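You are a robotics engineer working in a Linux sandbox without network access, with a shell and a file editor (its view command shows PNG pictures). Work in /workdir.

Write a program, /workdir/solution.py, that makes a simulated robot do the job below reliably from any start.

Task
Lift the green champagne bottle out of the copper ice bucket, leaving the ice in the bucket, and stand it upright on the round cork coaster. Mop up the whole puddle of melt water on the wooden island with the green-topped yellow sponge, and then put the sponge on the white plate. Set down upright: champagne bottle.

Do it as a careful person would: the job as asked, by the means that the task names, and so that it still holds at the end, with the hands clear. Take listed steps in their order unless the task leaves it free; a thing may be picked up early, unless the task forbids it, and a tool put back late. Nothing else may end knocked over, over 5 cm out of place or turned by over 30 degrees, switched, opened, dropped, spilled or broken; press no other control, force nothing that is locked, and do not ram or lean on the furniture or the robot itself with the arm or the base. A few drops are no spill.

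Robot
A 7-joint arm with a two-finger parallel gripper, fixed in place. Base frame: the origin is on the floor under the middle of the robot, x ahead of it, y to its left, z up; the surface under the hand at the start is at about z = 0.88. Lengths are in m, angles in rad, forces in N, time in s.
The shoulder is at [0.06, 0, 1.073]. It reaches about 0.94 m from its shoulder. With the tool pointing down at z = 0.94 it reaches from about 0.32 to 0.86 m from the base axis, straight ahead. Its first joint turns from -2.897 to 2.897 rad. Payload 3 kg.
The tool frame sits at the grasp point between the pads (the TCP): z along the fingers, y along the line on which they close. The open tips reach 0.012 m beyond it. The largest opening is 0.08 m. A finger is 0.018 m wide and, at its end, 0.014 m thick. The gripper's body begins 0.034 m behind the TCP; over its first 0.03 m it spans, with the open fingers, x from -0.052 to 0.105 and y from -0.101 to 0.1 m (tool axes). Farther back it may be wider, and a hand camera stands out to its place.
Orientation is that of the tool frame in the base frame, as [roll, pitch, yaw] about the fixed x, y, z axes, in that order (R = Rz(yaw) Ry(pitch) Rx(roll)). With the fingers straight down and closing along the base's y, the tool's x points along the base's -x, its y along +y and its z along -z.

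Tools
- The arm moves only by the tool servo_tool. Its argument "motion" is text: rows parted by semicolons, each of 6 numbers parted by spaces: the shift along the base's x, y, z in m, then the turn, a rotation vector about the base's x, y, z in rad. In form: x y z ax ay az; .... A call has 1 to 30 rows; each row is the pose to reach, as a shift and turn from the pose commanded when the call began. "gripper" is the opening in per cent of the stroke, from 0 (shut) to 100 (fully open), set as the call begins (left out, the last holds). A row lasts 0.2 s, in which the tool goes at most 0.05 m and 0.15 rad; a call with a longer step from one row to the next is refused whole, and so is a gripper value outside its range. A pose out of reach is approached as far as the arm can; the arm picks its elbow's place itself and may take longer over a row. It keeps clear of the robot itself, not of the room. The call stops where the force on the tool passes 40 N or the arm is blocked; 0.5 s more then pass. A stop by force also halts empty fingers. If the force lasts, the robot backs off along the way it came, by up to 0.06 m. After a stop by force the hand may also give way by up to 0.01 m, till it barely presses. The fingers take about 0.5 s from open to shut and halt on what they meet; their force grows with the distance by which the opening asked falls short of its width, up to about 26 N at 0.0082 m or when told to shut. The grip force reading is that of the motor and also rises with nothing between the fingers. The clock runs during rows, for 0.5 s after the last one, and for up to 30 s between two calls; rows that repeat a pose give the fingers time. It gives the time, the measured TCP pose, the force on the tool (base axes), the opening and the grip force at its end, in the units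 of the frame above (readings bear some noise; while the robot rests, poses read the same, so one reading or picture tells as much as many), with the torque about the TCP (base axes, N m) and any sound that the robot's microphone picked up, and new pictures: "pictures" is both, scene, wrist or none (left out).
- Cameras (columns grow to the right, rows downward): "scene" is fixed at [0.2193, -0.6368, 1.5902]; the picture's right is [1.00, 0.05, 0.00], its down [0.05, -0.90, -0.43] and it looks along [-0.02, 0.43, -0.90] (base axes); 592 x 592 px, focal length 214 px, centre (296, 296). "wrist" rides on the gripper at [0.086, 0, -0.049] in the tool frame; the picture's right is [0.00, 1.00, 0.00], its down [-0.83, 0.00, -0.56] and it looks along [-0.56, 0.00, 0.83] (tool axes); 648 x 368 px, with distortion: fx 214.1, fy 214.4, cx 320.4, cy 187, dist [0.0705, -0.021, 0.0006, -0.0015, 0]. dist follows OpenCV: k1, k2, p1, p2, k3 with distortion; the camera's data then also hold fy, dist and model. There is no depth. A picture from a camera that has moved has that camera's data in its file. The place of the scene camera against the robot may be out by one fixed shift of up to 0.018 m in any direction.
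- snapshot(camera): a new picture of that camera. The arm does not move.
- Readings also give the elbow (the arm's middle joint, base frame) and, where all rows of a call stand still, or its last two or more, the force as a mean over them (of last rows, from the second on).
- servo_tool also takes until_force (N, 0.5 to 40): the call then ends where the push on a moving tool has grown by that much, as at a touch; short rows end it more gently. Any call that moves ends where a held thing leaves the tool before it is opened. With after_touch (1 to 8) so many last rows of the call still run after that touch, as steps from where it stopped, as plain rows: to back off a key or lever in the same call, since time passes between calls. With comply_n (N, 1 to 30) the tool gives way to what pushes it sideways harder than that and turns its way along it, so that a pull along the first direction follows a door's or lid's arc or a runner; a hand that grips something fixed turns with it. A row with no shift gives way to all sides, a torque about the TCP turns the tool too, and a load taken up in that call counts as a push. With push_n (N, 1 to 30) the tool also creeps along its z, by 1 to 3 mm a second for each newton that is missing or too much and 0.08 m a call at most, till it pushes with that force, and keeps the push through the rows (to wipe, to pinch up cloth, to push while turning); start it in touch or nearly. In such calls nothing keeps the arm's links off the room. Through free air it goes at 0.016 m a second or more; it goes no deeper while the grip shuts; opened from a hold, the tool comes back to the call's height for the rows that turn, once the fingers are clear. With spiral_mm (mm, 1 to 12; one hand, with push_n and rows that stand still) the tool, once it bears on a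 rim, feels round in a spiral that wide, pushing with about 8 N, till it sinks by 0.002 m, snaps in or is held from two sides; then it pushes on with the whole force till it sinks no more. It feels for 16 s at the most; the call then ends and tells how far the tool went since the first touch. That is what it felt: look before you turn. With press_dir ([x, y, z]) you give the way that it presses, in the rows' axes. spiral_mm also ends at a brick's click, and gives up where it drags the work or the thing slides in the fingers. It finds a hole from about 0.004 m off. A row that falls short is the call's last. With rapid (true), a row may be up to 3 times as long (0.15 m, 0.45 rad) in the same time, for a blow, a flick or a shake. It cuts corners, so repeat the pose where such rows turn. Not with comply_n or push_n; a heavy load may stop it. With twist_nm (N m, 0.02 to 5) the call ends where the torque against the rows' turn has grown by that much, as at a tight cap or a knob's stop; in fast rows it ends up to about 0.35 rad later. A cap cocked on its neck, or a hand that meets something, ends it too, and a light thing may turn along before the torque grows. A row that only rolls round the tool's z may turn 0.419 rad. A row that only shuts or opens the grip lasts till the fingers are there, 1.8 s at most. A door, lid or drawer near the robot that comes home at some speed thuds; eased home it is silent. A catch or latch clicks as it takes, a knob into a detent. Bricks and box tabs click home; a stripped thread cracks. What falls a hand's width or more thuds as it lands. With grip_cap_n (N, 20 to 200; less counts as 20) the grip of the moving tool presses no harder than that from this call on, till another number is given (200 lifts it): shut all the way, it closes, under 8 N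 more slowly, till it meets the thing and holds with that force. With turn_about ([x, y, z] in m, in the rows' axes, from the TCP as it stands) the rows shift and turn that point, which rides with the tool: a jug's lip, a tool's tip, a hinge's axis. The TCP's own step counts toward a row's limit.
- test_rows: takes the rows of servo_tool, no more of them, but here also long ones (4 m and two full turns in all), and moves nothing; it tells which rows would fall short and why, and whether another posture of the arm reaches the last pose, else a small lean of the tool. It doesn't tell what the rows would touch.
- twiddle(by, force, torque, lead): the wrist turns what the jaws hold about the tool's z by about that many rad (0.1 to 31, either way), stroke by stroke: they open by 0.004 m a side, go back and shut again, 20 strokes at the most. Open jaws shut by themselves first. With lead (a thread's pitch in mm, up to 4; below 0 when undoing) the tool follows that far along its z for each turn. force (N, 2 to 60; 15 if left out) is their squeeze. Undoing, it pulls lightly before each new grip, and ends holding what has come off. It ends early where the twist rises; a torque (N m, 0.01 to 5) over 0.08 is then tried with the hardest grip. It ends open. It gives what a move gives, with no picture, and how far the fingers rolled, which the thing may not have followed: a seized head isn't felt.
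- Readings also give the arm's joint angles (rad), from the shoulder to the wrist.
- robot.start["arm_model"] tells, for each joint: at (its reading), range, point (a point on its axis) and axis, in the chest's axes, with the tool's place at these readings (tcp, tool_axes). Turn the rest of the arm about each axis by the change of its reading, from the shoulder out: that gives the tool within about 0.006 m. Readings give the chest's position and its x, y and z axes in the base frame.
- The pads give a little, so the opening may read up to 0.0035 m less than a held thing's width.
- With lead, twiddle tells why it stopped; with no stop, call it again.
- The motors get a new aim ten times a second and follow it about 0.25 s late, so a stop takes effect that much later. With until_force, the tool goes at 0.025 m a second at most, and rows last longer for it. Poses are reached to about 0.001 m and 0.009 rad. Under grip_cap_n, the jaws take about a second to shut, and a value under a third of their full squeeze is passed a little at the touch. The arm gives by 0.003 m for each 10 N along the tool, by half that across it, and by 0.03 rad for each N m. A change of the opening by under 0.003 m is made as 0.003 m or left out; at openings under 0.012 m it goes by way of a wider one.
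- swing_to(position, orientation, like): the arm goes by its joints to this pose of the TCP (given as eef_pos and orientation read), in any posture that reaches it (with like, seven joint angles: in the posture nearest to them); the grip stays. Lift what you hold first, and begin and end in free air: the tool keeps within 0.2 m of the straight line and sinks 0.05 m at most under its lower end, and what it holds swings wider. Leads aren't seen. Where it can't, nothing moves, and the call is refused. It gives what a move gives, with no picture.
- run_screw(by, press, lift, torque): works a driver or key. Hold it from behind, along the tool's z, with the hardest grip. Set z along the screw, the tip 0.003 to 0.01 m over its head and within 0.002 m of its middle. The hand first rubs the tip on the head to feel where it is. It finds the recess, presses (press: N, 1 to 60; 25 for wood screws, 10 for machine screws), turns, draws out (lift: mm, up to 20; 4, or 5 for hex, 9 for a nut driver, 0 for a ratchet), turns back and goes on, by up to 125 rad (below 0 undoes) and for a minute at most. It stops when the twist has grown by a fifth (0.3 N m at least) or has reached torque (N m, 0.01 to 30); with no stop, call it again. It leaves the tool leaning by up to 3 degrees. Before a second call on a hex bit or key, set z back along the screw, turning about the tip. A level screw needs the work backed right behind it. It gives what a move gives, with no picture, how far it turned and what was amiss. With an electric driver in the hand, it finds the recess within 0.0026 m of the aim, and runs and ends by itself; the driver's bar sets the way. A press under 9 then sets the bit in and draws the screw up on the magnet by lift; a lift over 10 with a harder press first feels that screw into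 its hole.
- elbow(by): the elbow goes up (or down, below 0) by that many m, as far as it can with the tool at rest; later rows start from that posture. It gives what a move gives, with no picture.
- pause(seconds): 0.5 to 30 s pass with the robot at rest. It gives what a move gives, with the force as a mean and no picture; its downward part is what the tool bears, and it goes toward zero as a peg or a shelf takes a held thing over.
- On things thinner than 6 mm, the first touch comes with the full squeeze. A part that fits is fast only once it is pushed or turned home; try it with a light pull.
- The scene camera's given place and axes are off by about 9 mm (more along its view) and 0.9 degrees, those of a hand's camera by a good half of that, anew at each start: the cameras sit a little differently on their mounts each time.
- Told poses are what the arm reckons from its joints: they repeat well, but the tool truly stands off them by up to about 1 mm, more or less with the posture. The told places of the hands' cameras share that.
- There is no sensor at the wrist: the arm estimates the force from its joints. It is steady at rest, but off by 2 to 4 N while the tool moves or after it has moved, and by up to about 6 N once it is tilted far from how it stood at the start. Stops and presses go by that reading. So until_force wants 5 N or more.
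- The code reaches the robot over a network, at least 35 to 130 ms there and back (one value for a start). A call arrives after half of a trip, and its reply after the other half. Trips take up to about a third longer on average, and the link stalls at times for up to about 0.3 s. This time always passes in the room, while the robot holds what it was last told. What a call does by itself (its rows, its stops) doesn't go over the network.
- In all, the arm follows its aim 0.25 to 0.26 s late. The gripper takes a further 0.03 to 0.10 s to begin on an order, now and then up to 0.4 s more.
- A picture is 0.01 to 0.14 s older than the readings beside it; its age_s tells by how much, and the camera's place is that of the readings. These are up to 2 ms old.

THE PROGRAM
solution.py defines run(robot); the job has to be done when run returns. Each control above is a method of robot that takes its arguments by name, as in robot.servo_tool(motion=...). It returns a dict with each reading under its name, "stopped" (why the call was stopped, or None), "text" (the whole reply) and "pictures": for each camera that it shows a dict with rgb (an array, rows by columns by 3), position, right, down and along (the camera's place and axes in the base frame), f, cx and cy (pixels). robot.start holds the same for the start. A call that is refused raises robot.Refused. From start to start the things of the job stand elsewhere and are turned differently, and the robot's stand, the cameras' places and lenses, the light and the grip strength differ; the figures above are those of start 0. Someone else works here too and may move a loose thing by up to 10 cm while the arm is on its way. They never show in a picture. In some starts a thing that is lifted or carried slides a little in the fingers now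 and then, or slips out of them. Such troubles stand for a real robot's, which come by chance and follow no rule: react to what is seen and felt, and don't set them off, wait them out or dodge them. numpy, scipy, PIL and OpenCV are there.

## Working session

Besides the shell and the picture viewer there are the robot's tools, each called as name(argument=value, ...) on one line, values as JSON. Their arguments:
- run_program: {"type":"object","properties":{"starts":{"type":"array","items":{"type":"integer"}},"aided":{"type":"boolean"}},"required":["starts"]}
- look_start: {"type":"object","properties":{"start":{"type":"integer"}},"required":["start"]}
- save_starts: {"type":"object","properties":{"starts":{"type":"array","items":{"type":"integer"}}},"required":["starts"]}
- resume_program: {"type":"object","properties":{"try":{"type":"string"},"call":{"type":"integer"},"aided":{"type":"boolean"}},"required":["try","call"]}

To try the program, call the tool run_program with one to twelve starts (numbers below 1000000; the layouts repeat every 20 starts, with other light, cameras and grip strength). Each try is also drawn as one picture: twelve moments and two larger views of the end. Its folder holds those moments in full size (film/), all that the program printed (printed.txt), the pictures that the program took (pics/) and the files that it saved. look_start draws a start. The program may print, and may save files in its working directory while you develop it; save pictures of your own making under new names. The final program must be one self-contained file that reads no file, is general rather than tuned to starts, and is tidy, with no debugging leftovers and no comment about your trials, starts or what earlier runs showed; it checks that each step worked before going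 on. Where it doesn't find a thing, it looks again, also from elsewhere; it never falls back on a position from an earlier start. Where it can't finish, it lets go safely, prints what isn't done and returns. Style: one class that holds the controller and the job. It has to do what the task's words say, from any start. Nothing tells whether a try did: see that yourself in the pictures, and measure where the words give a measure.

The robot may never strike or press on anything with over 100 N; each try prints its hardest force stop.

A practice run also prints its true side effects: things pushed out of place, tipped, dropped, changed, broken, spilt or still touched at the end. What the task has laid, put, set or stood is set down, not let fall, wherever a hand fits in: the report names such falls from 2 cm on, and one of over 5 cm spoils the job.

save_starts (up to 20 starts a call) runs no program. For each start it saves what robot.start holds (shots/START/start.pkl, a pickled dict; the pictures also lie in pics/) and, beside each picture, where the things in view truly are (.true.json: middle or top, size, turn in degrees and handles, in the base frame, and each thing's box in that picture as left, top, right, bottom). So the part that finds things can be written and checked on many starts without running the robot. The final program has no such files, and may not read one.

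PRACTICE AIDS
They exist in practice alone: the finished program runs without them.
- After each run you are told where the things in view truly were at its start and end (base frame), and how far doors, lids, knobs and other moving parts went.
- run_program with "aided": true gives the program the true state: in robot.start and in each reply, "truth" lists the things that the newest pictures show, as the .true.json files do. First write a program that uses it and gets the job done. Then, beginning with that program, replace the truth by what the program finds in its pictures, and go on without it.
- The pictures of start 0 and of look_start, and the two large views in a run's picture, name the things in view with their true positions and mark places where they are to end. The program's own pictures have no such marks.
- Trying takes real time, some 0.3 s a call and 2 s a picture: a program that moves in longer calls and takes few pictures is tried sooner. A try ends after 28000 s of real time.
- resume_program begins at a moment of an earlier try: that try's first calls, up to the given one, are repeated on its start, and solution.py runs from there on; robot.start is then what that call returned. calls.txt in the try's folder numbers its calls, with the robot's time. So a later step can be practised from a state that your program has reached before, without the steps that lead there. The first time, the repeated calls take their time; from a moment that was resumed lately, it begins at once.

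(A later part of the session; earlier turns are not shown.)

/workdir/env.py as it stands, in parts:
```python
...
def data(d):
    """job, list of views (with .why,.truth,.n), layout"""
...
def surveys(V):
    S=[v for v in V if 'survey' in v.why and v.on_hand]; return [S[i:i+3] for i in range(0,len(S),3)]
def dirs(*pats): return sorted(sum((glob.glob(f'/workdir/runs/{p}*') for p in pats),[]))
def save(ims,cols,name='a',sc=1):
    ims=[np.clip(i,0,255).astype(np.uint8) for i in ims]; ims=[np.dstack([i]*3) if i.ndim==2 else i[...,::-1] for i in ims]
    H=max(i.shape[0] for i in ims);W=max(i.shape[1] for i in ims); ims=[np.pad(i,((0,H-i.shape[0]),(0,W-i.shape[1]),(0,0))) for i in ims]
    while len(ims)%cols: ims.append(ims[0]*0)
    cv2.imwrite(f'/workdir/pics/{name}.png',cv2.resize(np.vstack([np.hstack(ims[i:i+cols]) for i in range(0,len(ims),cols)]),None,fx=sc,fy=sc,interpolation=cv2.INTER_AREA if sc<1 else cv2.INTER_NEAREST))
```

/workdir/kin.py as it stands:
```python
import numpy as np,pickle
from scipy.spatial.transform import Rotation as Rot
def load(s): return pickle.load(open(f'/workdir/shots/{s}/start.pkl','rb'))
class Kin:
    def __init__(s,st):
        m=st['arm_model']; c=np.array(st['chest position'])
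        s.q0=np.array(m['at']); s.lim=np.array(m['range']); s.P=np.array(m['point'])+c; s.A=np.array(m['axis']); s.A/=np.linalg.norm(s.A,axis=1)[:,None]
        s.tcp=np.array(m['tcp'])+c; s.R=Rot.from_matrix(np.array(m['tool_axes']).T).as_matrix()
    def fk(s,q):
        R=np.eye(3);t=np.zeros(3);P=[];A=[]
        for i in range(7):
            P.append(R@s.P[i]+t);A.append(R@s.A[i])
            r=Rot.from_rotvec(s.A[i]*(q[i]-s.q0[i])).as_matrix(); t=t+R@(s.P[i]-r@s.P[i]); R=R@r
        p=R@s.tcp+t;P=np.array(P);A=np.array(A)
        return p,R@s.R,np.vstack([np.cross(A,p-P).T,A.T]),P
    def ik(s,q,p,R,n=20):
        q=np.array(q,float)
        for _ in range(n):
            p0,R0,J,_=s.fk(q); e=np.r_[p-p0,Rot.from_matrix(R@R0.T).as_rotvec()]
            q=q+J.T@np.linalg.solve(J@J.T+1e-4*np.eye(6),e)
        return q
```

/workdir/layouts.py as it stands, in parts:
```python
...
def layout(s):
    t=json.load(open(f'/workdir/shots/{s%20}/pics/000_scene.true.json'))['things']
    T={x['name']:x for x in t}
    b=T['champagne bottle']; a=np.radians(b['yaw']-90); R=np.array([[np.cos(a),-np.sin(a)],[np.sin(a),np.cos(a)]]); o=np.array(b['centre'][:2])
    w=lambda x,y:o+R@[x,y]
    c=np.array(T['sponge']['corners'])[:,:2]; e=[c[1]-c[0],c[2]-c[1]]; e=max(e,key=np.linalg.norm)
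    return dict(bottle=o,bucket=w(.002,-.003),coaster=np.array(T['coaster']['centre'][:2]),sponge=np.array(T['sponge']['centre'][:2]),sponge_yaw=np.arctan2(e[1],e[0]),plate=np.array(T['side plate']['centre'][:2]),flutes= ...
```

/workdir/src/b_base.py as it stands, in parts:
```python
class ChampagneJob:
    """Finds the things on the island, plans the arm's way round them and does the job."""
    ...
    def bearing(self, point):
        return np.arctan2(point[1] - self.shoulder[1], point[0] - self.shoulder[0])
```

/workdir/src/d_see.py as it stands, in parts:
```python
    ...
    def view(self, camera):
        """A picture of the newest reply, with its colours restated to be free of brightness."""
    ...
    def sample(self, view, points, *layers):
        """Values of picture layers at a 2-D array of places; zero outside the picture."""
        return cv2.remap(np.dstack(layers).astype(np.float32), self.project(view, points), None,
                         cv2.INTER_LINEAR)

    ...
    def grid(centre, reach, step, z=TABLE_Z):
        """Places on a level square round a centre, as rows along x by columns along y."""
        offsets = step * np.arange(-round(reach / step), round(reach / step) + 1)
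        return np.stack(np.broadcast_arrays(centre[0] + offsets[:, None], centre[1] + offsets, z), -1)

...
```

```bash
cd /workdir; cat src/d_see.py src/f_job.py src/x_dev.py src/x_truth.py src/z_tail.py
```

```text
    # ------------------------------------------------------------------ pictures

    def look(self):
        """Take a picture with the hand's camera, once the arm is at rest."""
        self.send(np.zeros((1, 6)), pictures="wrist")
        return self.view("wrist")

    def view(self, camera):
        """A picture of the newest reply, with its colours restated to be free of brightness."""
        picture = self.reply["pictures"][camera]
        rgb = picture["rgb"].astype(np.float32)
        log = np.log(cv2.GaussianBlur(rgb, (0, 0), 0.7) + 6)
        view = SimpleNamespace(
            on_hand=camera == "wrist", origin=np.array(picture["position"]),
            axes=np.array([picture[name] for name in ("right", "down", "along")]),
            focal=np.array([picture["f"], picture.get("fy", picture["f"])]),
            centre=np.array([picture["cx"], picture["cy"]]), lens=picture.get("dist", np.zeros(5)),
            rgb=rgb, log=log, red=log[..., 0] - log[..., 1], yellow=log[..., 1] - log[..., 2],
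            clear=np.ones(rgb.shape[:2], np.float32))
        view.green = (view.red < -0.15) & (view.yellow > 0.1)
        if view.on_hand:
            half = self.width / 2
            for side in (-1, 1):
                finger = np.array([(x, side * y, z) for x in (-0.02, 0.018) for y, z in (
                    (half - 0.008, 0.018), (half + 0.022, 0.018), (half - 0.008, -0.04), (half + 0.04, -0.04))])
                corners = self.project(view, self.pos + finger @ self.rot.T)
                cv2.fillConvexPoly(view.clear, cv2.convexHull(corners.astype(np.int32)), 0)
            view.clear[-25:] = 0
        view.wood = ((view.red > 0.08) & (view.red < 0.65) & (view.yellow > 0.12)
                     & (view.yellow > 0.9 * view.red) & (rgb[..., 0] > 60) & (view.clear > 0))
        return view

    def camera(self, view):
        """Where a picture was taken from, put right by what is known of the camera's mount."""
        if not view.on_hand:
            return view.origin, view.axes
        return (view.origin + self.mount[:3] @ view.axes,
                Rotation.from_rotvec(self.mount[3:]).as_matrix() @ view.axes)

    def project(self, view, points):
        origin, axes = self.camera(view)
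        x, y, depth = np.moveaxis(((points - origin) @ axes.T).astype(np.float32), -1, 0)
        x, y = x / np.maximum(depth, 1e-3), y / np.maximum(depth, 1e-3)
        k1, k2, p1, p2 = np.float32(view.lens[:4])
        square = np.minimum(x * x + y * y, 3)
        scale = 1 + square * (k1 + square * k2) + 2 * np.clip(p1 * y + p2 * x, -0.01, 0.01)
        return (np.stack([x * scale + p2 * square, y * scale + p1 * square], -1)
                * np.float32(view.focal) + np.float32(view.centre))

    def sample(self, view, points, *layers):
        """Values of picture layers at a 2-D array of places; zero outside the picture."""
        return cv2.remap(np.dstack(layers).astype(np.float32), self.project(view, points), None,
                         cv2.INTER_LINEAR)

    @staticmethod
    def grid(centre, reach, step, z=TABLE_Z):
        """Places on a level square round a centre, as rows along x by columns along y."""
        offsets = step * np.arange(-round(reach / step), round(reach / step) + 1)
        return np.stack(np.broadcast_arrays(centre[0] + offsets[:, None], centre[1] + offsets, z), -1)

    @staticmethod
    def blur(image, sigma, weight=None):
        if weight is None:
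            return cv2.GaussianBlur(np.float32(image), (0, 0), sigma)
        return (cv2.GaussianBlur(np.float32(image * weight), (0, 0), sigma)
                / (cv2.GaussianBlur(np.float32(weight), (0, 0), sigma) + 1e-6))

    def calibrate(self, views):
        """Find how the hand's camera sits on its mount: the wood's grain has to match in all views."""
        places = self.grid(self.around(self.ahead, 0.6), 0.6, 0.005)
        for sigma in (6, 3, 1.5, 0.8):
            grains, seen = [], []
            for view in views:
                wood = ndimage.binary_erosion(view.wood, iterations=4)
                grain = self.blur(view.log[..., 0], sigma, wood) - self.blur(view.log[..., 0], 3 * sigma, wood)
                grains.append(grain / np.sqrt(self.blur(grain ** 2, 6 * sigma, wood) + 1e-5))
                seen.append(self.sample(view, places, wood) > 0.99)

            def mismatch(mount):
                self.mount = mount
                maps = [self.sample(view, places, grain) for view, grain in zip(views, grains)]
                return np.concatenate([mount / 0.005] + [(maps[a] - maps[b])[seen[a] & seen[b]]
                                                         for a in range(len(views)) for b in range(a)])

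            def slopes(mount):
                return np.array([mismatch(mount + step) - mismatch(mount - step)
                                 for step in 0.001 * np.eye(6)]).T / 0.002

            fit = optimize.least_squares(mismatch, self.mount, slopes, loss="cauchy", x_scale=0.005, max_nfev=15)
            self.mount = fit.x
            self.log("mount", sigma, (self.mount * 1000).round(1), len(fit.fun), np.abs(fit.fun).mean().round(3))  # DEV

    # ------------------------------------------------------------------ looking round

    def posts(self, with_bottle=True):
        """The tall things as upright cylinders; a ring fence while they are not known."""
        if self.bottle is None or self.bucket is None:
            return [(*self.around(angle, 0.62), 0.22, TABLE_Z + 0.42) for angle in np.arange(0, 6.3, 0.3)]
        posts = [(*glass[:2], 0.036, TABLE_Z + 0.286) for glass in self.glasses]
        posts += [(*self.bucket[:2], 0.114, TABLE_Z + 0.225), (*self.bucket[:2], 0.135, TABLE_Z + 0.195)]
        x, y, foot = self.bottle
        return posts + with_bottle * [(x, y, 0.045, foot + 0.19), (x, y, 0.026, foot + 0.325)]

    def around(self, bearing, reach):
        return self.shoulder[:2] + reach * np.array([np.cos(bearing), np.sin(bearing)])

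    def survey(self):
        """Picture the island from three places high above it and find the things on it."""
        stands = [(0.6, 0.5, -1.5, 0.8), (0, 0.47, np.pi, 0.1), (-0.6, 0.5, 1.5, 0.8)]
        if np.sin(self.bearing(self.pos) - self.ahead) < 0:
            stands.reverse()
        views = []
        for side, reach, turn, tilt in stands:
            place = np.r_[self.around(self.ahead + side, reach), TABLE_Z + 0.53]

            def path_of(x, y, z, skew):
                return [(place + np.stack([x, y, z], -1), self.aim(self.ahead + side + turn + skew, tilt))]

            plan = self.plan(path_of, [(-.1, .1), (-.1, .1), (-.04, .02), (-.4, .4)], self.posts(),
                             lambda x, y, z, skew: 0.2 * np.sqrt(x * x + y * y + z * z) + 0.02 * abs(skew))
            if self.enter(plan, self.posts()):
                views.append(self.look())
        self.read(views)

    def peek(self, point, distance):
        """A close picture with a point in its upper half, clear of the fingers, or None."""
        def path_of(heading, tilt, away):
            rot = self.aim(heading, tilt)
            return [(point - rot @ [0.086, 0, -0.049] - away[..., None] * (rot @ [-0.2, 0, 0.98]), rot)]

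        plan = self.plan(path_of, [(-4, 4), (-0.2, 0.7), (distance, distance + 0.2)], self.posts(),
                         lambda heading, tilt, away: 0.15 * away + 0.01 * abs(tilt - 0.2))
        return self.look() if self.enter(plan, self.posts()) else None

    # ------------------------------------------------------------------ the bottle

    def at_neck(self, foot, heading, rise=0.0, lean=0.0, back=0.0):
        """Pose of a level hand with the neck against its palm; the opening tells how high it holds."""
        rot = self.aim(heading, LEVEL + lean)
        height = np.interp(self.width, NECK_WIDTHS, NECK_HEIGHTS)
        return foot + rise * UP + rot @ [height, 0, NECK_DEPTH - back], rot

    def move_bottle(self):
        """Carry the bottle to the coaster; it is put back if the grip does not hold."""
        posts, goal = self.posts(with_bottle=False), self.coaster
        line = np.linspace(self.bottle[:2], goal[:2], 30)
        high = 0.05 + max([goal[2]] + [top for x, y, radius, top in posts
                                       if np.hypot(*(line - (x, y)).T).min() < radius + 0.07])

        def path_of(heading, turn):
            take, put = (self.bottle, heading), (goal, heading + turn)
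            return [self.at_neck(*take, 0.03, 0, 0.1), self.at_neck(*take), self.at_neck(*take, 0.028, LEAN),
                    self.at_neck(*take, high - self.bottle[2], LEAN), self.at_neck(*put, high - goal[2], LEAN),
                    self.at_neck(*put, 0.012, LEAN), self.at_neck(*put), self.at_neck(*put, 0.01, 0, 0.035),
                    self.at_neck(*put, 0.17, 0, 0.05)]

        ahead = self.bearing(self.bottle)
        plan = self.plan(path_of, [(ahead - 2, ahead + 2), (-2, 2)], posts,
                         lambda heading, turn: 0.003 * abs(turn) + 0.002 * abs(heading - ahead))
        if not self.enter(plan, self.posts()):
            return
        seen = self.find_bottle([self.look()], self.bottle)
        if seen is None or np.linalg.norm(seen - self.bottle) > 0.015:
            return
        self.bottle = seen
        take, put = (seen, plan.choice[0]), (goal, plan.choice.sum())
        self.glide(*self.at_neck(*take, back=-0.004), speed=0.04)
        unladen = self.force[2]
        self.grip(0)
        self.held = "bottle"
        if not (self.glide(*self.at_neck(*take, 0.028, LEAN), speed=0.015)
                and self.force[2] < unladen - 9 and self.width > 0.0305):
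            return self.set_down(*take, unladen)
        self.look()  # DEV
        self.glide(*self.at_neck(*take, high - seen[2], LEAN), speed=0.05)
        if self.width < 0.0305:
            self.glide(*self.at_neck(*take, high - seen[2], LEAN), speed=0.03)
        self.glide(*self.at_neck(*put, high - goal[2], LEAN), speed=0.06)
        self.look("both")  # DEV
        self.glide(*self.at_neck(*put, 0.05, LEAN), speed=0.05)
        self.look("both")  # DEV
        self.set_down(*put, unladen)

    def set_down(self, foot, heading, unladen):
        """Right the bottle just over its place, lower it till its weight is borne, and let go."""
        self.glide(*self.at_neck(foot, heading, 0.012, LEAN), speed=0.025, until_force=12)
        self.glide(*self.at_neck(foot, heading, 0.003), speed=0.02)
        for _ in range(15):
            if self.force[2] > unladen - 4:
                break
            self.send([[0, 0, -0.0015, 0, 0, 0]])
        self.grip(OPEN)
        self.held, self.bottle = None, foot
        self.glide(self.pos + self.rot @ [0.005, 0, -0.035], speed=0.05)
        self.glide(*self.at_neck(foot, heading, 0.17, 0, 0.05))

    # ------------------------------------------------------------------ the sponge

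    def plan_grasp(self, tilt):
        def path_of(side, skew, roll):
            rot = self.aim(self.sponge[3] + np.pi * (side > 0) + skew, tilt, roll)
            return [(self.sponge[:3] + (SPONGE_HOLD + rise) * UP, rot) for rise in (0.06, 0)]

        return self.plan(path_of, [(-1, 1), (-0.1, 0.1), (-0.12, 0.12)], self.posts(),
                         lambda side, skew, roll: 0.05 * (abs(skew) + abs(roll)))

    def plan_wipe(self, tilt):
        def path_of(heading):
            rot, flat = self.aim(heading, tilt), self.aim(heading, 0)
            local = self.water @ flat[..., :2, :2]
            low, high = local.min(-2), local.max(-2)
            sweep = np.maximum((high - low) / 2 - [0.025, 0.01], 0.008)
            spots = [np.einsum("...ij,...j->...i", flat[..., :2], (low + high) / 2 + sweep * corner)
                     + (TABLE_Z + SPONGE_HOLD - 0.002) * UP
                     for corner in ((0, 0), (0, 1), (1, 0.8), (1, -0.8), (0, -1), (-1, -0.8), (-1, 0.8), (0, 1), (0, 0))]
            return [(spot, rot) for spot in [spots[0] + 0.06 * UP, *spots, spots[0] + 0.06 * UP]]

        return self.plan(path_of, [(-4, 4)], self.posts())

    def plan_plate(self, tilt):
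        flat = self.aim(self.bearing(self.plate), 0)

        def path_of(heading, lean, roll, out, aside):
            rise = SPONGE_HOLD + 0.001 + 0.03 * (abs(lean) + abs(roll))
            spot = self.plate + np.stack([out, aside, -rise], -1) @ flat.T
            return [(spot + rise * UP, self.aim(heading, tilt + lean, roll)) for rise in (0.05, 0)]

        return self.plan(path_of, [(-4, 4), (-0.2, 0.2), (-0.25, 0.25), (-0.035, 0), (-0.02, 0.02)], self.posts(),
                         lambda heading, lean, roll, out, aside:
                         0.1 * (lean ** 2 + roll ** 2) + 7 * (out ** 2 + aside ** 2))

    def take_sponge(self, *later):
        """Grip the sponge with a tilt that also suits what is to be done with it later."""
        rooms = []
        for tilt in SPONGE_TILTS:
            rooms.append(min(plan(tilt).room for plan in (self.plan_grasp, *later)))
            if rooms[-1] > 0.03:
                break
        self.log("rooms", np.round(rooms, 3))  # DEV
        self.tilt = SPONGE_TILTS[np.argmax(rooms)]
        for _ in range(3):
            plan = self.plan_grasp(self.tilt)
            if not self.enter(plan, self.posts()):
                return False
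            before, self.sponge = self.sponge, self.find_sponge([self.look()])
            if np.linalg.norm(self.sponge[:2] - before[:2]) < 0.006:
                break
        above, spot = plan.path
        self.glide(*spot, speed=0.05)
        self.grip(SPONGE_SQUEEZE)
        self.held = "sponge"
        self.glide(*above)
        self.look()
        return True

    def run(self):
        self.ahead = self.find_island()
        if self.pos[2] < TABLE_Z + 0.46:
            self.glide(np.r_[self.pos[:2], TABLE_Z + 0.47])
        self.survey()
        for _ in range(3):
            self.move_bottle()
            self.survey()
            if np.linalg.norm(self.bottle - self.coaster) < .02: break
        if not self.take_sponge(self.plan_wipe, self.plan_plate):
            return
        middle = np.r_[self.water.mean(0), TABLE_Z]
        self.peek(middle, 0.22)
        for part in (2, 99):
            plan = self.plan_wipe(self.tilt)
            if not self.enter(plan, self.posts()):
                return
            for pose in plan.path[1:-1][:part] + plan.path[-1:]:
                self.glide(*pose, speed=0.05)
            self.peek(middle, 0.22)
        plan = self.plan_plate(self.tilt)
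        if not self.enter(plan, self.posts()):
            return
        self.look()
        self.glide(*plan.path[1], speed=0.04)
        self.grip(0.07)
        self.glide(*plan.path[0], speed=0.06)
        self.grip(OPEN)
        self.held = None
        self.look()

    # DEV-BEGIN
    def log(self, *words):
        print(*words, file=open("trace.txt", "a"))

    def trace(self, reply):
        import pickle, sys, time
        self.calls = getattr(self, "calls", -1) + 1
        names = [sys._getframe(k).f_code.co_name for k in (2, 3, 4)]
        room = f"{self.leeway(self.joints[None], self.posts(self.held != 'bottle'))[0]:.3f}" if hasattr(self, "glasses") else ""
        self.log(f"  [{self.calls}] t={reply.get('time_s')} cpu={time.process_time():.0f} {'<'.join(n for n in names if n != 'send')} p={reply['eef_pos']} F={reply['ft_force']} w={self.width} g={reply['grasp_force']} q={np.round(self.joints, 2).tolist()} room={room}".replace(", ", " "),
                 reply["stopped"] or "", {k: v for k, v in reply.items() if k not in self.robot.start and not k.startswith(("joints allow", "mean"))} or "")
        if reply.get("pictures"):
            pickle.dump(dict(reply, held=getattr(self, "held", None), why=names), open(f"r{self.calls:03d}.pkl", "wb"))
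            for thing in reply.get("truth", []):
                key = thing["name"], thing["centre"], thing.get("tilt")
                if key not in self.__dict__.setdefault("told", []) and key[0] != "foil hood":
                    self.told.append(key)
                    self.log("      truth", *key)
    # DEV-END

    def look(self, camera="wrist"):
        self.send(np.zeros((1, 6)), pictures=camera)
        self.T.update({x['name']: x for x in self.reply['truth']})

    def find_island(self):
        self.T = {x['name']: x for x in self.robot.start['truth']}
        b = self.T['champagne bottle']; a = np.radians(b['yaw'] - 90); R = np.array([[np.cos(a), -np.sin(a)], [np.sin(a), np.cos(a)]]); o = np.array(b['centre'][:2])
        self.w = lambda x, y: o + R @ [x, y]
        return self.bearing(self.w(.25, .28)) + self.random.normal(0, .1)

    def read(self, views):
        self.bottle = self.find_bottle(views, None); self.bucket = self.w(0, 0); self.glasses = [self.w(.031, .505), self.w(.132, .567)]
        self.coaster = np.r_[self.T['coaster']['centre'][:2], .886]; self.plate = np.r_[self.T['side plate']['centre'][:2], .887]
        self.sponge = self.find_sponge(views)
        self.water = np.array([self.w(.16 + .045 * np.cos(a), .315 + .045 * np.sin(a)) for a in np.arange(0, 6.3, .3)])

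    def find_bottle(self, views, near):
        return np.array(self.T['champagne bottle']['centre']) - .15 * UP

    def find_sponge(self, views):
        s = self.T['sponge']; cs = np.array(s['corners'])[:, :2]; e = max([cs[1] - cs[0], cs[2] - cs[1]], key=np.linalg.norm)
        return np.r_[s['centre'][:2], .88, np.arctan2(e[1], e[0])]


def run(robot):
    ChampagneJob(robot).run()
```

```bash
cd /workdir; cat env.py; echo ------; cat layouts.py; echo ------; cat summ.py; echo -----; cat tr.sh; echo ----; cat pm.py; echo ----; cat t6.py
```

```text
import time,sys,pickle,glob,os
from kin import load
from layouts import layout
exec(''.join(open(f'/workdir/src/{n}.py').read() for n in ['a_head','b_base','c_arm','d_see','e_find','f_job'] if os.path.exists(f'/workdir/src/{n}.py'))+'    def trace(self,r): pass\n    def log(self,*a): VERB and print(*a)\n')
VERB=False
np.set_printoptions(precision=3,suppress=True,linewidth=190)
def data(d):
    """job, list of views (with .why,.truth,.n), layout"""
    fs=sorted(glob.glob(d+'/r*.pkl')); r0=pickle.load(open(fs[0],'rb')); j=ChampagneJob(SimpleNamespace(start=r0)); s=int(d.split('start')[-1]); L=layout(s)
    j.ahead=j.bearing(L['w'](.25,.28)); V=[]
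    for f in fs:
        r=pickle.load(open(f,'rb')); j.note(r)
        for c in r['pictures']:
            j.held=r.get('held'); v=j.view(c); v.why=r['why']; v.truth={t['name']:t for t in r.get('truth',[])}; v.n=int(f[-7:-4]); v.held=r.get('held'); v.cam=c; v.reply=r; V.append(v)
    if os.path.exists(d+'/mount.npy'): j.mount=np.load(d+'/mount.npy')
    j.held=None
    return j,V,L
def surveys(V):
    S=[v for v in V if 'survey' in v.why and v.on_hand]; return [S[i:i+3] for i in range(0,len(S),3)]
def dirs(*pats): return sorted(sum((glob.glob(f'/workdir/runs/{p}*') for p in pats),[]))
def save(ims,cols,name='a',sc=1):
    ims=[np.clip(i,0,255).astype(np.uint8) for i in ims]; ims=[np.dstack([i]*3) if i.ndim==2 else i[...,::-1] for i in ims]
    H=max(i.shape[0] for i in ims);W=max(i.shape[1] for i in ims); ims=[np.pad(i,((0,H-i.shape[0]),(0,W-i.shape[1]),(0,0))) for i in ims]
    while len(ims)%cols: ims.append(ims[0]*0)
    cv2.imwrite(f'/workdir/pics/{name}.png',cv2.resize(np.vstack([np.hstack(ims[i:i+cols]) for i in range(0,len(ims),cols)]),None,fx=sc,fy=sc,interpolation=cv2.INTER_AREA if sc<1 else cv2.INTER_NEAREST))
------
import json,numpy as np
def layout(s):
    t=json.load(open(f'/workdir/shots/{s%20}/pics/000_scene.true.json'))['things']
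    T={x['name']:x for x in t}
    b=T['champagne bottle']; a=np.radians(b['yaw']-90); R=np.array([[np.cos(a),-np.sin(a)],[np.sin(a),np.cos(a)]]); o=np.array(b['centre'][:2])
    w=lambda x,y:o+R@[x,y]
    c=np.array(T['sponge']['corners'])[:,:2]; e=[c[1]-c[0],c[2]-c[1]]; e=max(e,key=np.linalg.norm)
    return dict(bottle=o,bucket=w(.002,-.003),coaster=np.array(T['coaster']['centre'][:2]),sponge=np.array(T['sponge']['centre'][:2]),sponge_yaw=np.arctan2(e[1],e[0]),plate=np.array(T['side plate']['centre'][:2]),flutes=[w(.031,.505),w(.132,.567)],puddle=w(.16,.315),cutter=w(.04,.388),w=w,R=R)
------
import sys,re,glob
for d in sorted(sum((glob.glob(f'runs/{a}*') for a in sys.argv[1:]),[])):
    t=open(d+'/trace.txt').read().split('\n'); ws=[];rooms=[];ev=[]
    for l in t:
        m=re.match(r'\s+\[(\d+)\] t=\S+ cpu=\S+ (\S+) .*F=\[(\S+) (\S+) (\S+)\] w=(\S+) g=(\S+) .*room=(\S*) ?(.*)',l)
        if not m: continue
        n,who,_,_,fz,w,g,room,rest=m.groups()
        if ('bottle' in who or 'set_down' in who) and float(w)<.06:
            if not ws: ws.append('G%s'%g)
            x='%d'%(float(w)*1e4)
            ws.append(('s' if 'set_down' in who else '')+x)
        elif room and 'set_down' not in who and not ('bottle' in who and 'swing' not in who): rooms.append((float(room),int(n)))
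        if rest.strip() and 'changed by as much' not in rest: ev.append(f'[{n}]{who.split("<")[0]}:{rest.strip()[:48]}')
        if 'heard' in rest: ev.append(f'[{n}]'+rest[rest.index('heard'):][:30])
    print(d[5:],' '.join(ws),'| minroom',min(rooms),'| enter',min(float(l.split()[1]) for l in t if l.startswith('enter')),*ev)
-----
#!/bin/bash
grep -vE "ice cube|wire|cork |cutter|handle|towel" $1/trace.txt | sed 's/cpu=//; s/<enter//; s/move_bottle/mb/; s/take_sponge/ts/' | cut -c1-${2:-175}
----
# pm.py rundir cam cols scale idx...
import sys,pickle,numpy as np,cv2
d,cam,cols,sc=sys.argv[1],sys.argv[2],int(sys.argv[3]),float(sys.argv[4])
ims=[]
for n in sys.argv[5:]:
    im=pickle.load(open(f'{d}/r{int(n):03d}.pkl','rb'))['pictures'][cam]['rgb'][:,:,::-1].copy()
    im=cv2.resize(im,None,fx=sc,fy=sc,interpolation=cv2.INTER_AREA if sc<1 else cv2.INTER_CUBIC); cv2.putText(im,n,(4,16),0,.5,(0,0,255),2); ims.append(im)
while len(ims)%cols: ims.append(ims[0]*0)
cv2.imwrite('pics/a.png',np.vstack([np.hstack(ims[i:i+cols]) for i in range(0,len(ims),cols)]))
----
import time,sys
from kin import load
from layouts import layout
exec(''.join(open(f'src/{n}.py').read() for n in ['a_head','b_base','c_arm'])+'    def trace(self,r): pass\n')
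np.set_printoptions(precision=3,suppress=True,linewidth=190)
h,t=.7,.4; ch,sh,ct,st=np.cos(h),np.sin(h),np.cos(t),np.sin(t)
assert np.allclose(ChampagneJob.aim(h,t),[[ct*ch,sh,st*ch],[ct*sh,-ch,st*sh],[st,0,-ct]])
for s in range(int(sys.argv[1]),int(sys.argv[2])):
    j=ChampagneJob(SimpleNamespace(start=load(s))); L=layout(s); t0=time.time()
    posts=[(*f,.036,1.166) for f in L['flutes']]+[(*L['bucket'],.114,1.105),(*L['bucket'],.135,1.075)]
    c=np.r_[L['coaster'],.886]
    posts+=[(*c[:2],.045,1.076),(*c[:2],.024,1.211)]
    T=(-.3,0,.2,.4,.55,.7); sp=np.r_[L['sponge'],.902]; pu=np.r_[L['puddle'],.902]; pl=np.r_[L['plate'],.912]
    A=[];B=[];C=[]
    for t in T:
        def grasp(flip,skew,roll):
            r=j.aim(L['sponge_yaw']+np.pi*(flip>0)+skew,t,roll); return [(sp+.06*UP,r),(sp,r)]
        def wipe(h):
            r=j.aim(h,t); a=j.aim(h,0); return [(pu+.05*UP,r)]+[(pu+a[...,0]*u*.02+a[...,1]*v*.03,r) for u,v in((1,1),(1,-1),(-1,-1),(-1,1))]
        def plate(h,dt,roll,dx,dy):
            r=j.aim(h,t+dt,roll); p=pl+np.stack([dx,dy,0*dx],-1)@j.aim(j.bearing(pl),0).T; return [(p+.04*UP,r),(p,r)]
        A.append(j.plan(grasp,[(-1,1),(-.1,.1),(-.15,.15)],posts).room)
        B.append(j.plan(wipe,[(-4,4)],posts).room)
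        C.append(j.plan(plate,[(-4,4),(-.2,.2),(-.25,.25),(-.035,0),(-.02,.02)],posts).room)
    f=lambda A:' '.join('%3d'%max(-99,x*1000) for x in A)
    print('%2d'%s,'| grasp',f(A),'| wipe',f(B),'| plate',f(C),'| all %3d'%(1000*np.min([A,B,C],0).max()),'%.0fs'%(time.time()-t0),flush=True)
```

```bash
cd /workdir; cat > t1.py <<'E'
from env import *
ims=[]
for d in dirs('019')[:3]:
    j,V,L=data(d)
    print(d,[(v.n,v.cam[0],v.why[1][:4],v.why[2][:4]) for v in V])
    ims+=[v.rgb for v in surveys(V)[0]]
save(ims,3,'a',.8)
E
python t1.py
```

```text
/workdir/runs/019_start100 [(0, 's', 'run', '<mod'), (0, 'w', 'run', '<mod'), (3, 'w', 'look', 'surv'), (5, 'w', 'look', 'surv'), (8, 'w', 'look', 'surv'), (12, 'w', 'look', 'move'), (16, 'w', 'look', 'move'), (19, 's', 'look', 'move'), (19, 'w', 'look', 'move'), (21, 's', 'look', 'move'), (21, 'w', 'look', 'move'), (32, 'w', 'look', 'surv'), (34, 'w', 'look', 'surv'), (37, 'w', 'look', 'surv'), (42, 'w', 'look', 'take'), (46, 'w', 'look', 'take'), (48, 'w', 'look', 'peek'), (54, 'w', 'look', 'peek'), (67, 'w', 'look', 'peek'), (72, 'w', 'look', 'run'), (77, 'w', 'look', 'run')]
/workdir/runs/019_start101 [(0, 's', 'run', '<mod'), (0, 'w', 'run', '<mod'), (4, 'w', 'look', 'surv'), (7, 'w', 'look', 'surv'), (9, 'w', 'look', 'surv'), (13, 'w', 'look', 'move'), (17, 'w', 'look', 'move'), (21, 's', 'look', 'move'), (21, 'w', 'look', 'move'), (23, 's', 'look', 'move'), (23, 'w', 'look', 'move'), (34, 'w', 'look', 'surv'), (38, 'w', 'look', 'surv'), (41, 'w', 'look', 'surv'), (46, 'w', 'look', 'take'), (50, 'w', 'look', 'take'), (55, 'w', 'look', 'peek'), (61, 'w', 'look', 'peek'), (74, 'w', 'look', 'peek'), (78, 'w', 'look', 'run'), (83, 'w', 'look', 'run')]
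/workdir/runs/019_start103 [(0, 's', 'run', '<mod'), (0, 'w', 'run', '<mod'), (4, 'w', 'look', 'surv'), (6, 'w', 'look', 'surv'), (11, 'w', 'look', 'surv'), (14, 'w', 'look', 'move'), (18, 'w', 'look', 'move'), (21, 's', 'look', 'move'), (21, 'w', 'look', 'move'), (23, 's', 'look', 'move'), (23, 'w', 'look', 'move'), (36, 'w', 'look', 'surv'), (39, 'w', 'look', 'surv'), (42, 'w', 'look', 'surv'), (47, 'w', 'look', 'take'), (51, 'w', 'look', 'take'), (53, 'w', 'look', 'peek'), (59, 'w', 'look', 'peek'), (72, 'w', 'look', 'peek'), (76, 'w', 'look', 'run'), (81, 'w', 'look', 'run')]
```

View /workdir/pics/a.png

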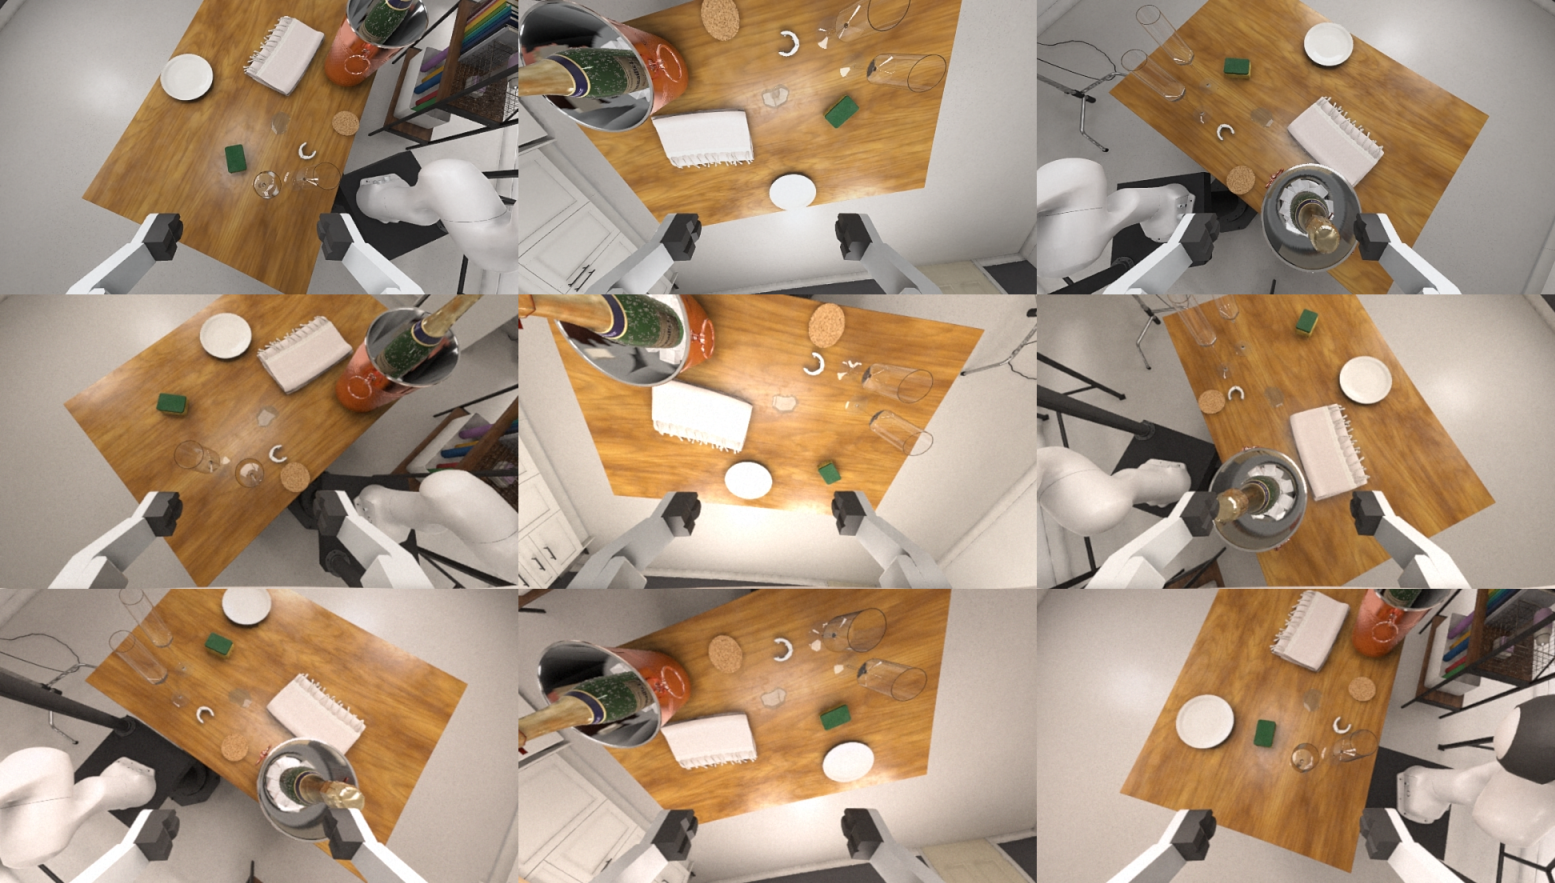

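```bash
cd /workdir; cat > t1.py <<'E'
from env import *
ims=[]
for s in range(20):
    j=ChampagneJob(SimpleNamespace(start=load(s))); L=layout(s)
    v=j.view('scene'); w=j.view('wrist')
    P=j.grid(j.shoulder,1.2,.01)
    a=j.sample(v,P,v.rgb); m=j.sample(v,P,v.wood)>.5; m2=j.sample(w,P,w.wood)>.5
    a[m&~ndimage.binary_erosion(m)]=(0,0,255); a[m2&~ndimage.binary_erosion(m2)]=(0,255,0)
    for p in (L['w'](.25,.28),j.shoulder[:2]):
        i=((p-P[0,0,:2])/.01).astype(int); a[i[0]-2:i[0]+3,i[1]-2:i[1]+3]=(255,0,0)
    ims.append(a)
save(ims,5,'a',1.2)
E
python t1.py
```

```text
(no output)
```

View /workdir/pics/a.png

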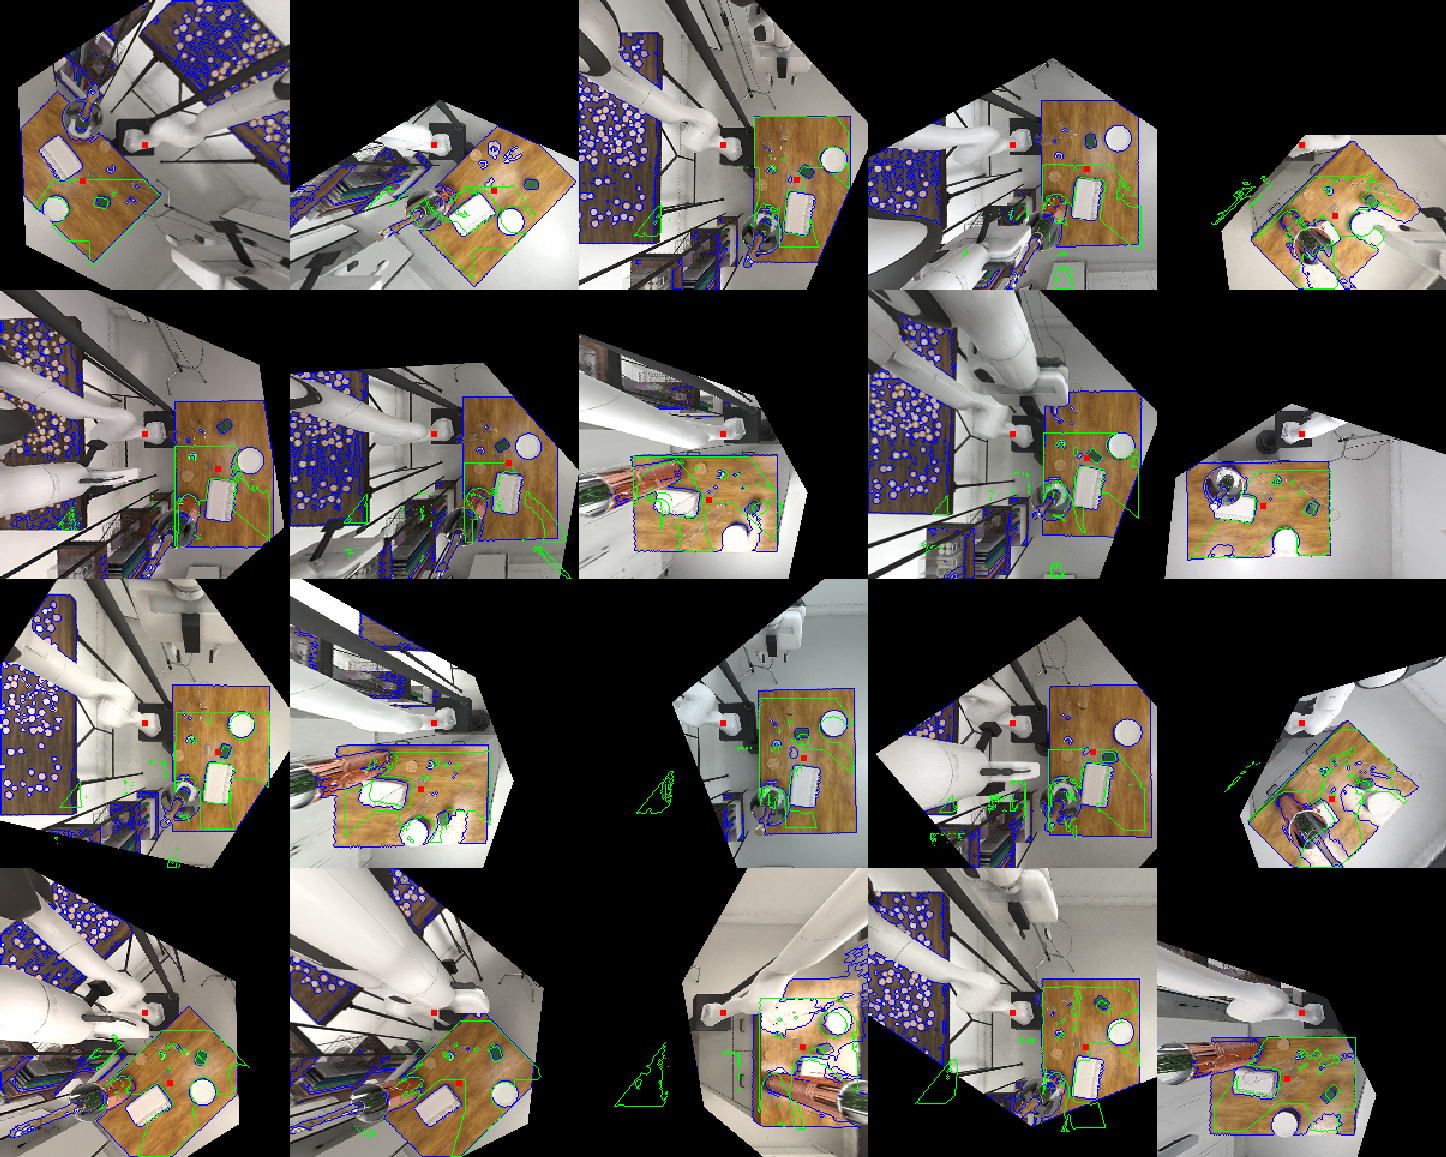

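```bash
cd /workdir; cat > src/e_find.py <<'E'

    # ------------------------------------------------------------------ finding things

    def find_island(self, views):
        """Corners of the solid stretch of wood that the pictures agree on best, or None."""
        places = self.grid(self.shoulder, 1.4, 0.01)
        votes = sum(self.sample(view, places, view.wood) > 0.5 for view in views)
        labels, count = ndimage.label(ndimage.binary_opening(votes > 0, iterations=4))
        if not count:
            return None
        best = 1 + np.argmax(ndimage.sum(votes ** 4, labels, np.arange(count) + 1))
        return cv2.boxPoints(cv2.minAreaRect(np.float32(places[labels == best][:, :2])))
E
cat > t1.py <<'E'
from env import *
for s in range(20):
    j=ChampagneJob(SimpleNamespace(start=load(s))); L=layout(s)
    c=j.find_island([j.view('scene'),j.view('wrist')]); m=c.mean(0); a=j.bearing(m)
    f=lambda p:'%5.2f/%.2f'%(j.bearing(p)-a,np.hypot(*(p-j.shoulder[:2])))
    print(s,np.linalg.norm(np.diff(c[:3],axis=0),axis=1),(m-L['bottle'])@L['R'],'a %.2f'%a,'ref',f(L['w'](.25,.28)),'bot',f(L['bottle']),'fl',f(L['flutes'][0]),f(L['flutes'][1]),'co',f(L['coaster']),'sp',f(L['sponge']),'pl',f(L['plate']))
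E
python t1.py
```

```text
0 [0.827 1.245] [0.284 0.221] a -1.12 ref  0.08/0.60 bot -0.59/0.54 fl  0.53/0.37  0.62/0.48 co -0.34/0.33 sp  0.48/0.59 pl  0.18/0.90
1 [0.622 0.806] [ 0.286 -0.093] a 0.37 ref  0.54/0.63 bot -0.07/0.43 fl  1.06/0.51  1.04/0.63 co  0.99/0.37 sp  0.83/0.87 pl  0.44/0.89
2 [1.22 0.81] [0.285 0.21 ] a 1.06 ref  0.06/0.69 bot -0.49/0.69 fl  0.33/0.41  0.49/0.50 co -0.26/0.45 sp  0.22/0.71 pl  0.39/0.90
3 [0.845 1.25 ] [0.27  0.235] a 1.20 ref  0.05/0.65 bot -0.55/0.61 fl  0.43/0.40  0.54/0.51 co -0.25/0.44 sp  0.40/0.65 pl  0.42/0.87
4 [1.202 0.834] [0.287 0.229] a 0.40 ref  0.05/0.66 bot -0.54/0.62 fl  0.40/0.41  0.52/0.51 co -0.26/0.40 sp  0.48/0.69 pl  0.25/0.80
5 [0.824 1.233] [0.29  0.244] a 1.10 ref  0.02/0.69 bot -0.53/0.69 fl  0.29/0.41  0.45/0.50 co -0.31/0.49 sp  0.54/0.66 pl  0.21/0.88
6 [0.84  1.229] [0.286 0.235] a 1.15 ref  0.04/0.67 bot -0.54/0.65 fl  0.36/0.40  0.50/0.50 co -0.20/0.49 sp  0.26/0.59 pl  0.29/0.80
7 [1.234 0.815] [0.271 0.253] a -0.23 ref  0.04/0.57 bot -0.67/0.50 fl  0.56/0.36  0.61/0.48 co -0.28/0.33 sp  0.66/0.65 pl  0.38/0.85
8 [1.224 0.815] [0.293 0.235] a 1.22 ref  0.04/0.65 bot -0.56/0.61 fl  0.42/0.40  0.53/0.51 co -0.23/0.47 sp  0.08/0.68 pl  0.24/0.88
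9 [1.203 0.801] [0.272 0.234] a -0.51 ref  0.04/0.68 bot -0.51/0.69 fl  0.30/0.40  0.47/0.49 co -0.17/0.49 sp  0.65/0.62 pl  0.36/0.90
10 [0.82 1.22] [0.26 0.24] a 1.14 ref  0.05/0.67 bot -0.53/0.65 fl  0.37/0.40  0.50/0.50 co -0.30/0.40 sp  0.10/0.71 pl  0.41/0.80
11 [1.31 0.86] [0.3   0.205] a -0.29 ref  0.10/0.57 bot -0.60/0.50 fl  0.62/0.36  0.68/0.48 co -0.11/0.38 sp  0.47/0.75 pl  0.17/0.87
12 [0.807 1.213] [0.28  0.262] a 1.14 ref  0.01/0.73 bot -0.52/0.72 fl  0.26/0.46  0.40/0.55 co -0.27/0.54 sp  0.26/0.66 pl  0.39/0.91
13 [1.27 0.86] [0.31  0.215] a 1.16 ref  0.05/0.72 bot -0.49/0.68 fl  0.35/0.45  0.47/0.55 co -0.11/0.51 sp  0.06/0.82 pl  0.31/0.91
14 [1.231 0.835] [0.28  0.238] a 0.35 ref  0.04/0.68 bot -0.53/0.67 fl  0.33/0.41  0.48/0.51 co -0.12/0.39 sp  0.43/0.70 pl  0.39/0.90
15 [1.238 0.82 ] [0.281 0.228] a 0.30 ref  0.05/0.64 bot -0.55/0.64 fl  0.37/0.36  0.53/0.46 co -0.37/0.39 sp  0.59/0.59 pl  0.34/0.80
16 [1.209 0.82 ] [0.273 0.233] a 0.30 ref  0.05/0.64 bot -0.55/0.64 fl  0.36/0.36  0.52/0.46 co -0.35/0.42 sp  0.70/0.62 pl  0.43/0.89
17 [1.359 0.935] [0.287 0.276] a 1.17 ref -0.02/0.73 bot -0.54/0.72 fl  0.24/0.46  0.38/0.55 co -0.37/0.51 sp  0.01/0.80 pl  0.30/0.89
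18 [1.24 0.84] [0.27 0.24] a 1.08 ref  0.04/0.69 bot -0.51/0.69 fl  0.30/0.41  0.46/0.50 co -0.27/0.51 sp  0.56/0.74 pl  0.29/0.90
19 [0.81 1.22] [0.305 0.23 ] a -0.25 ref  0.06/0.57 bot -0.64/0.50 fl  0.58/0.36  0.64/0.48 co -0.25/0.28 sp  0.63/0.69 pl  0.14/0.88
```

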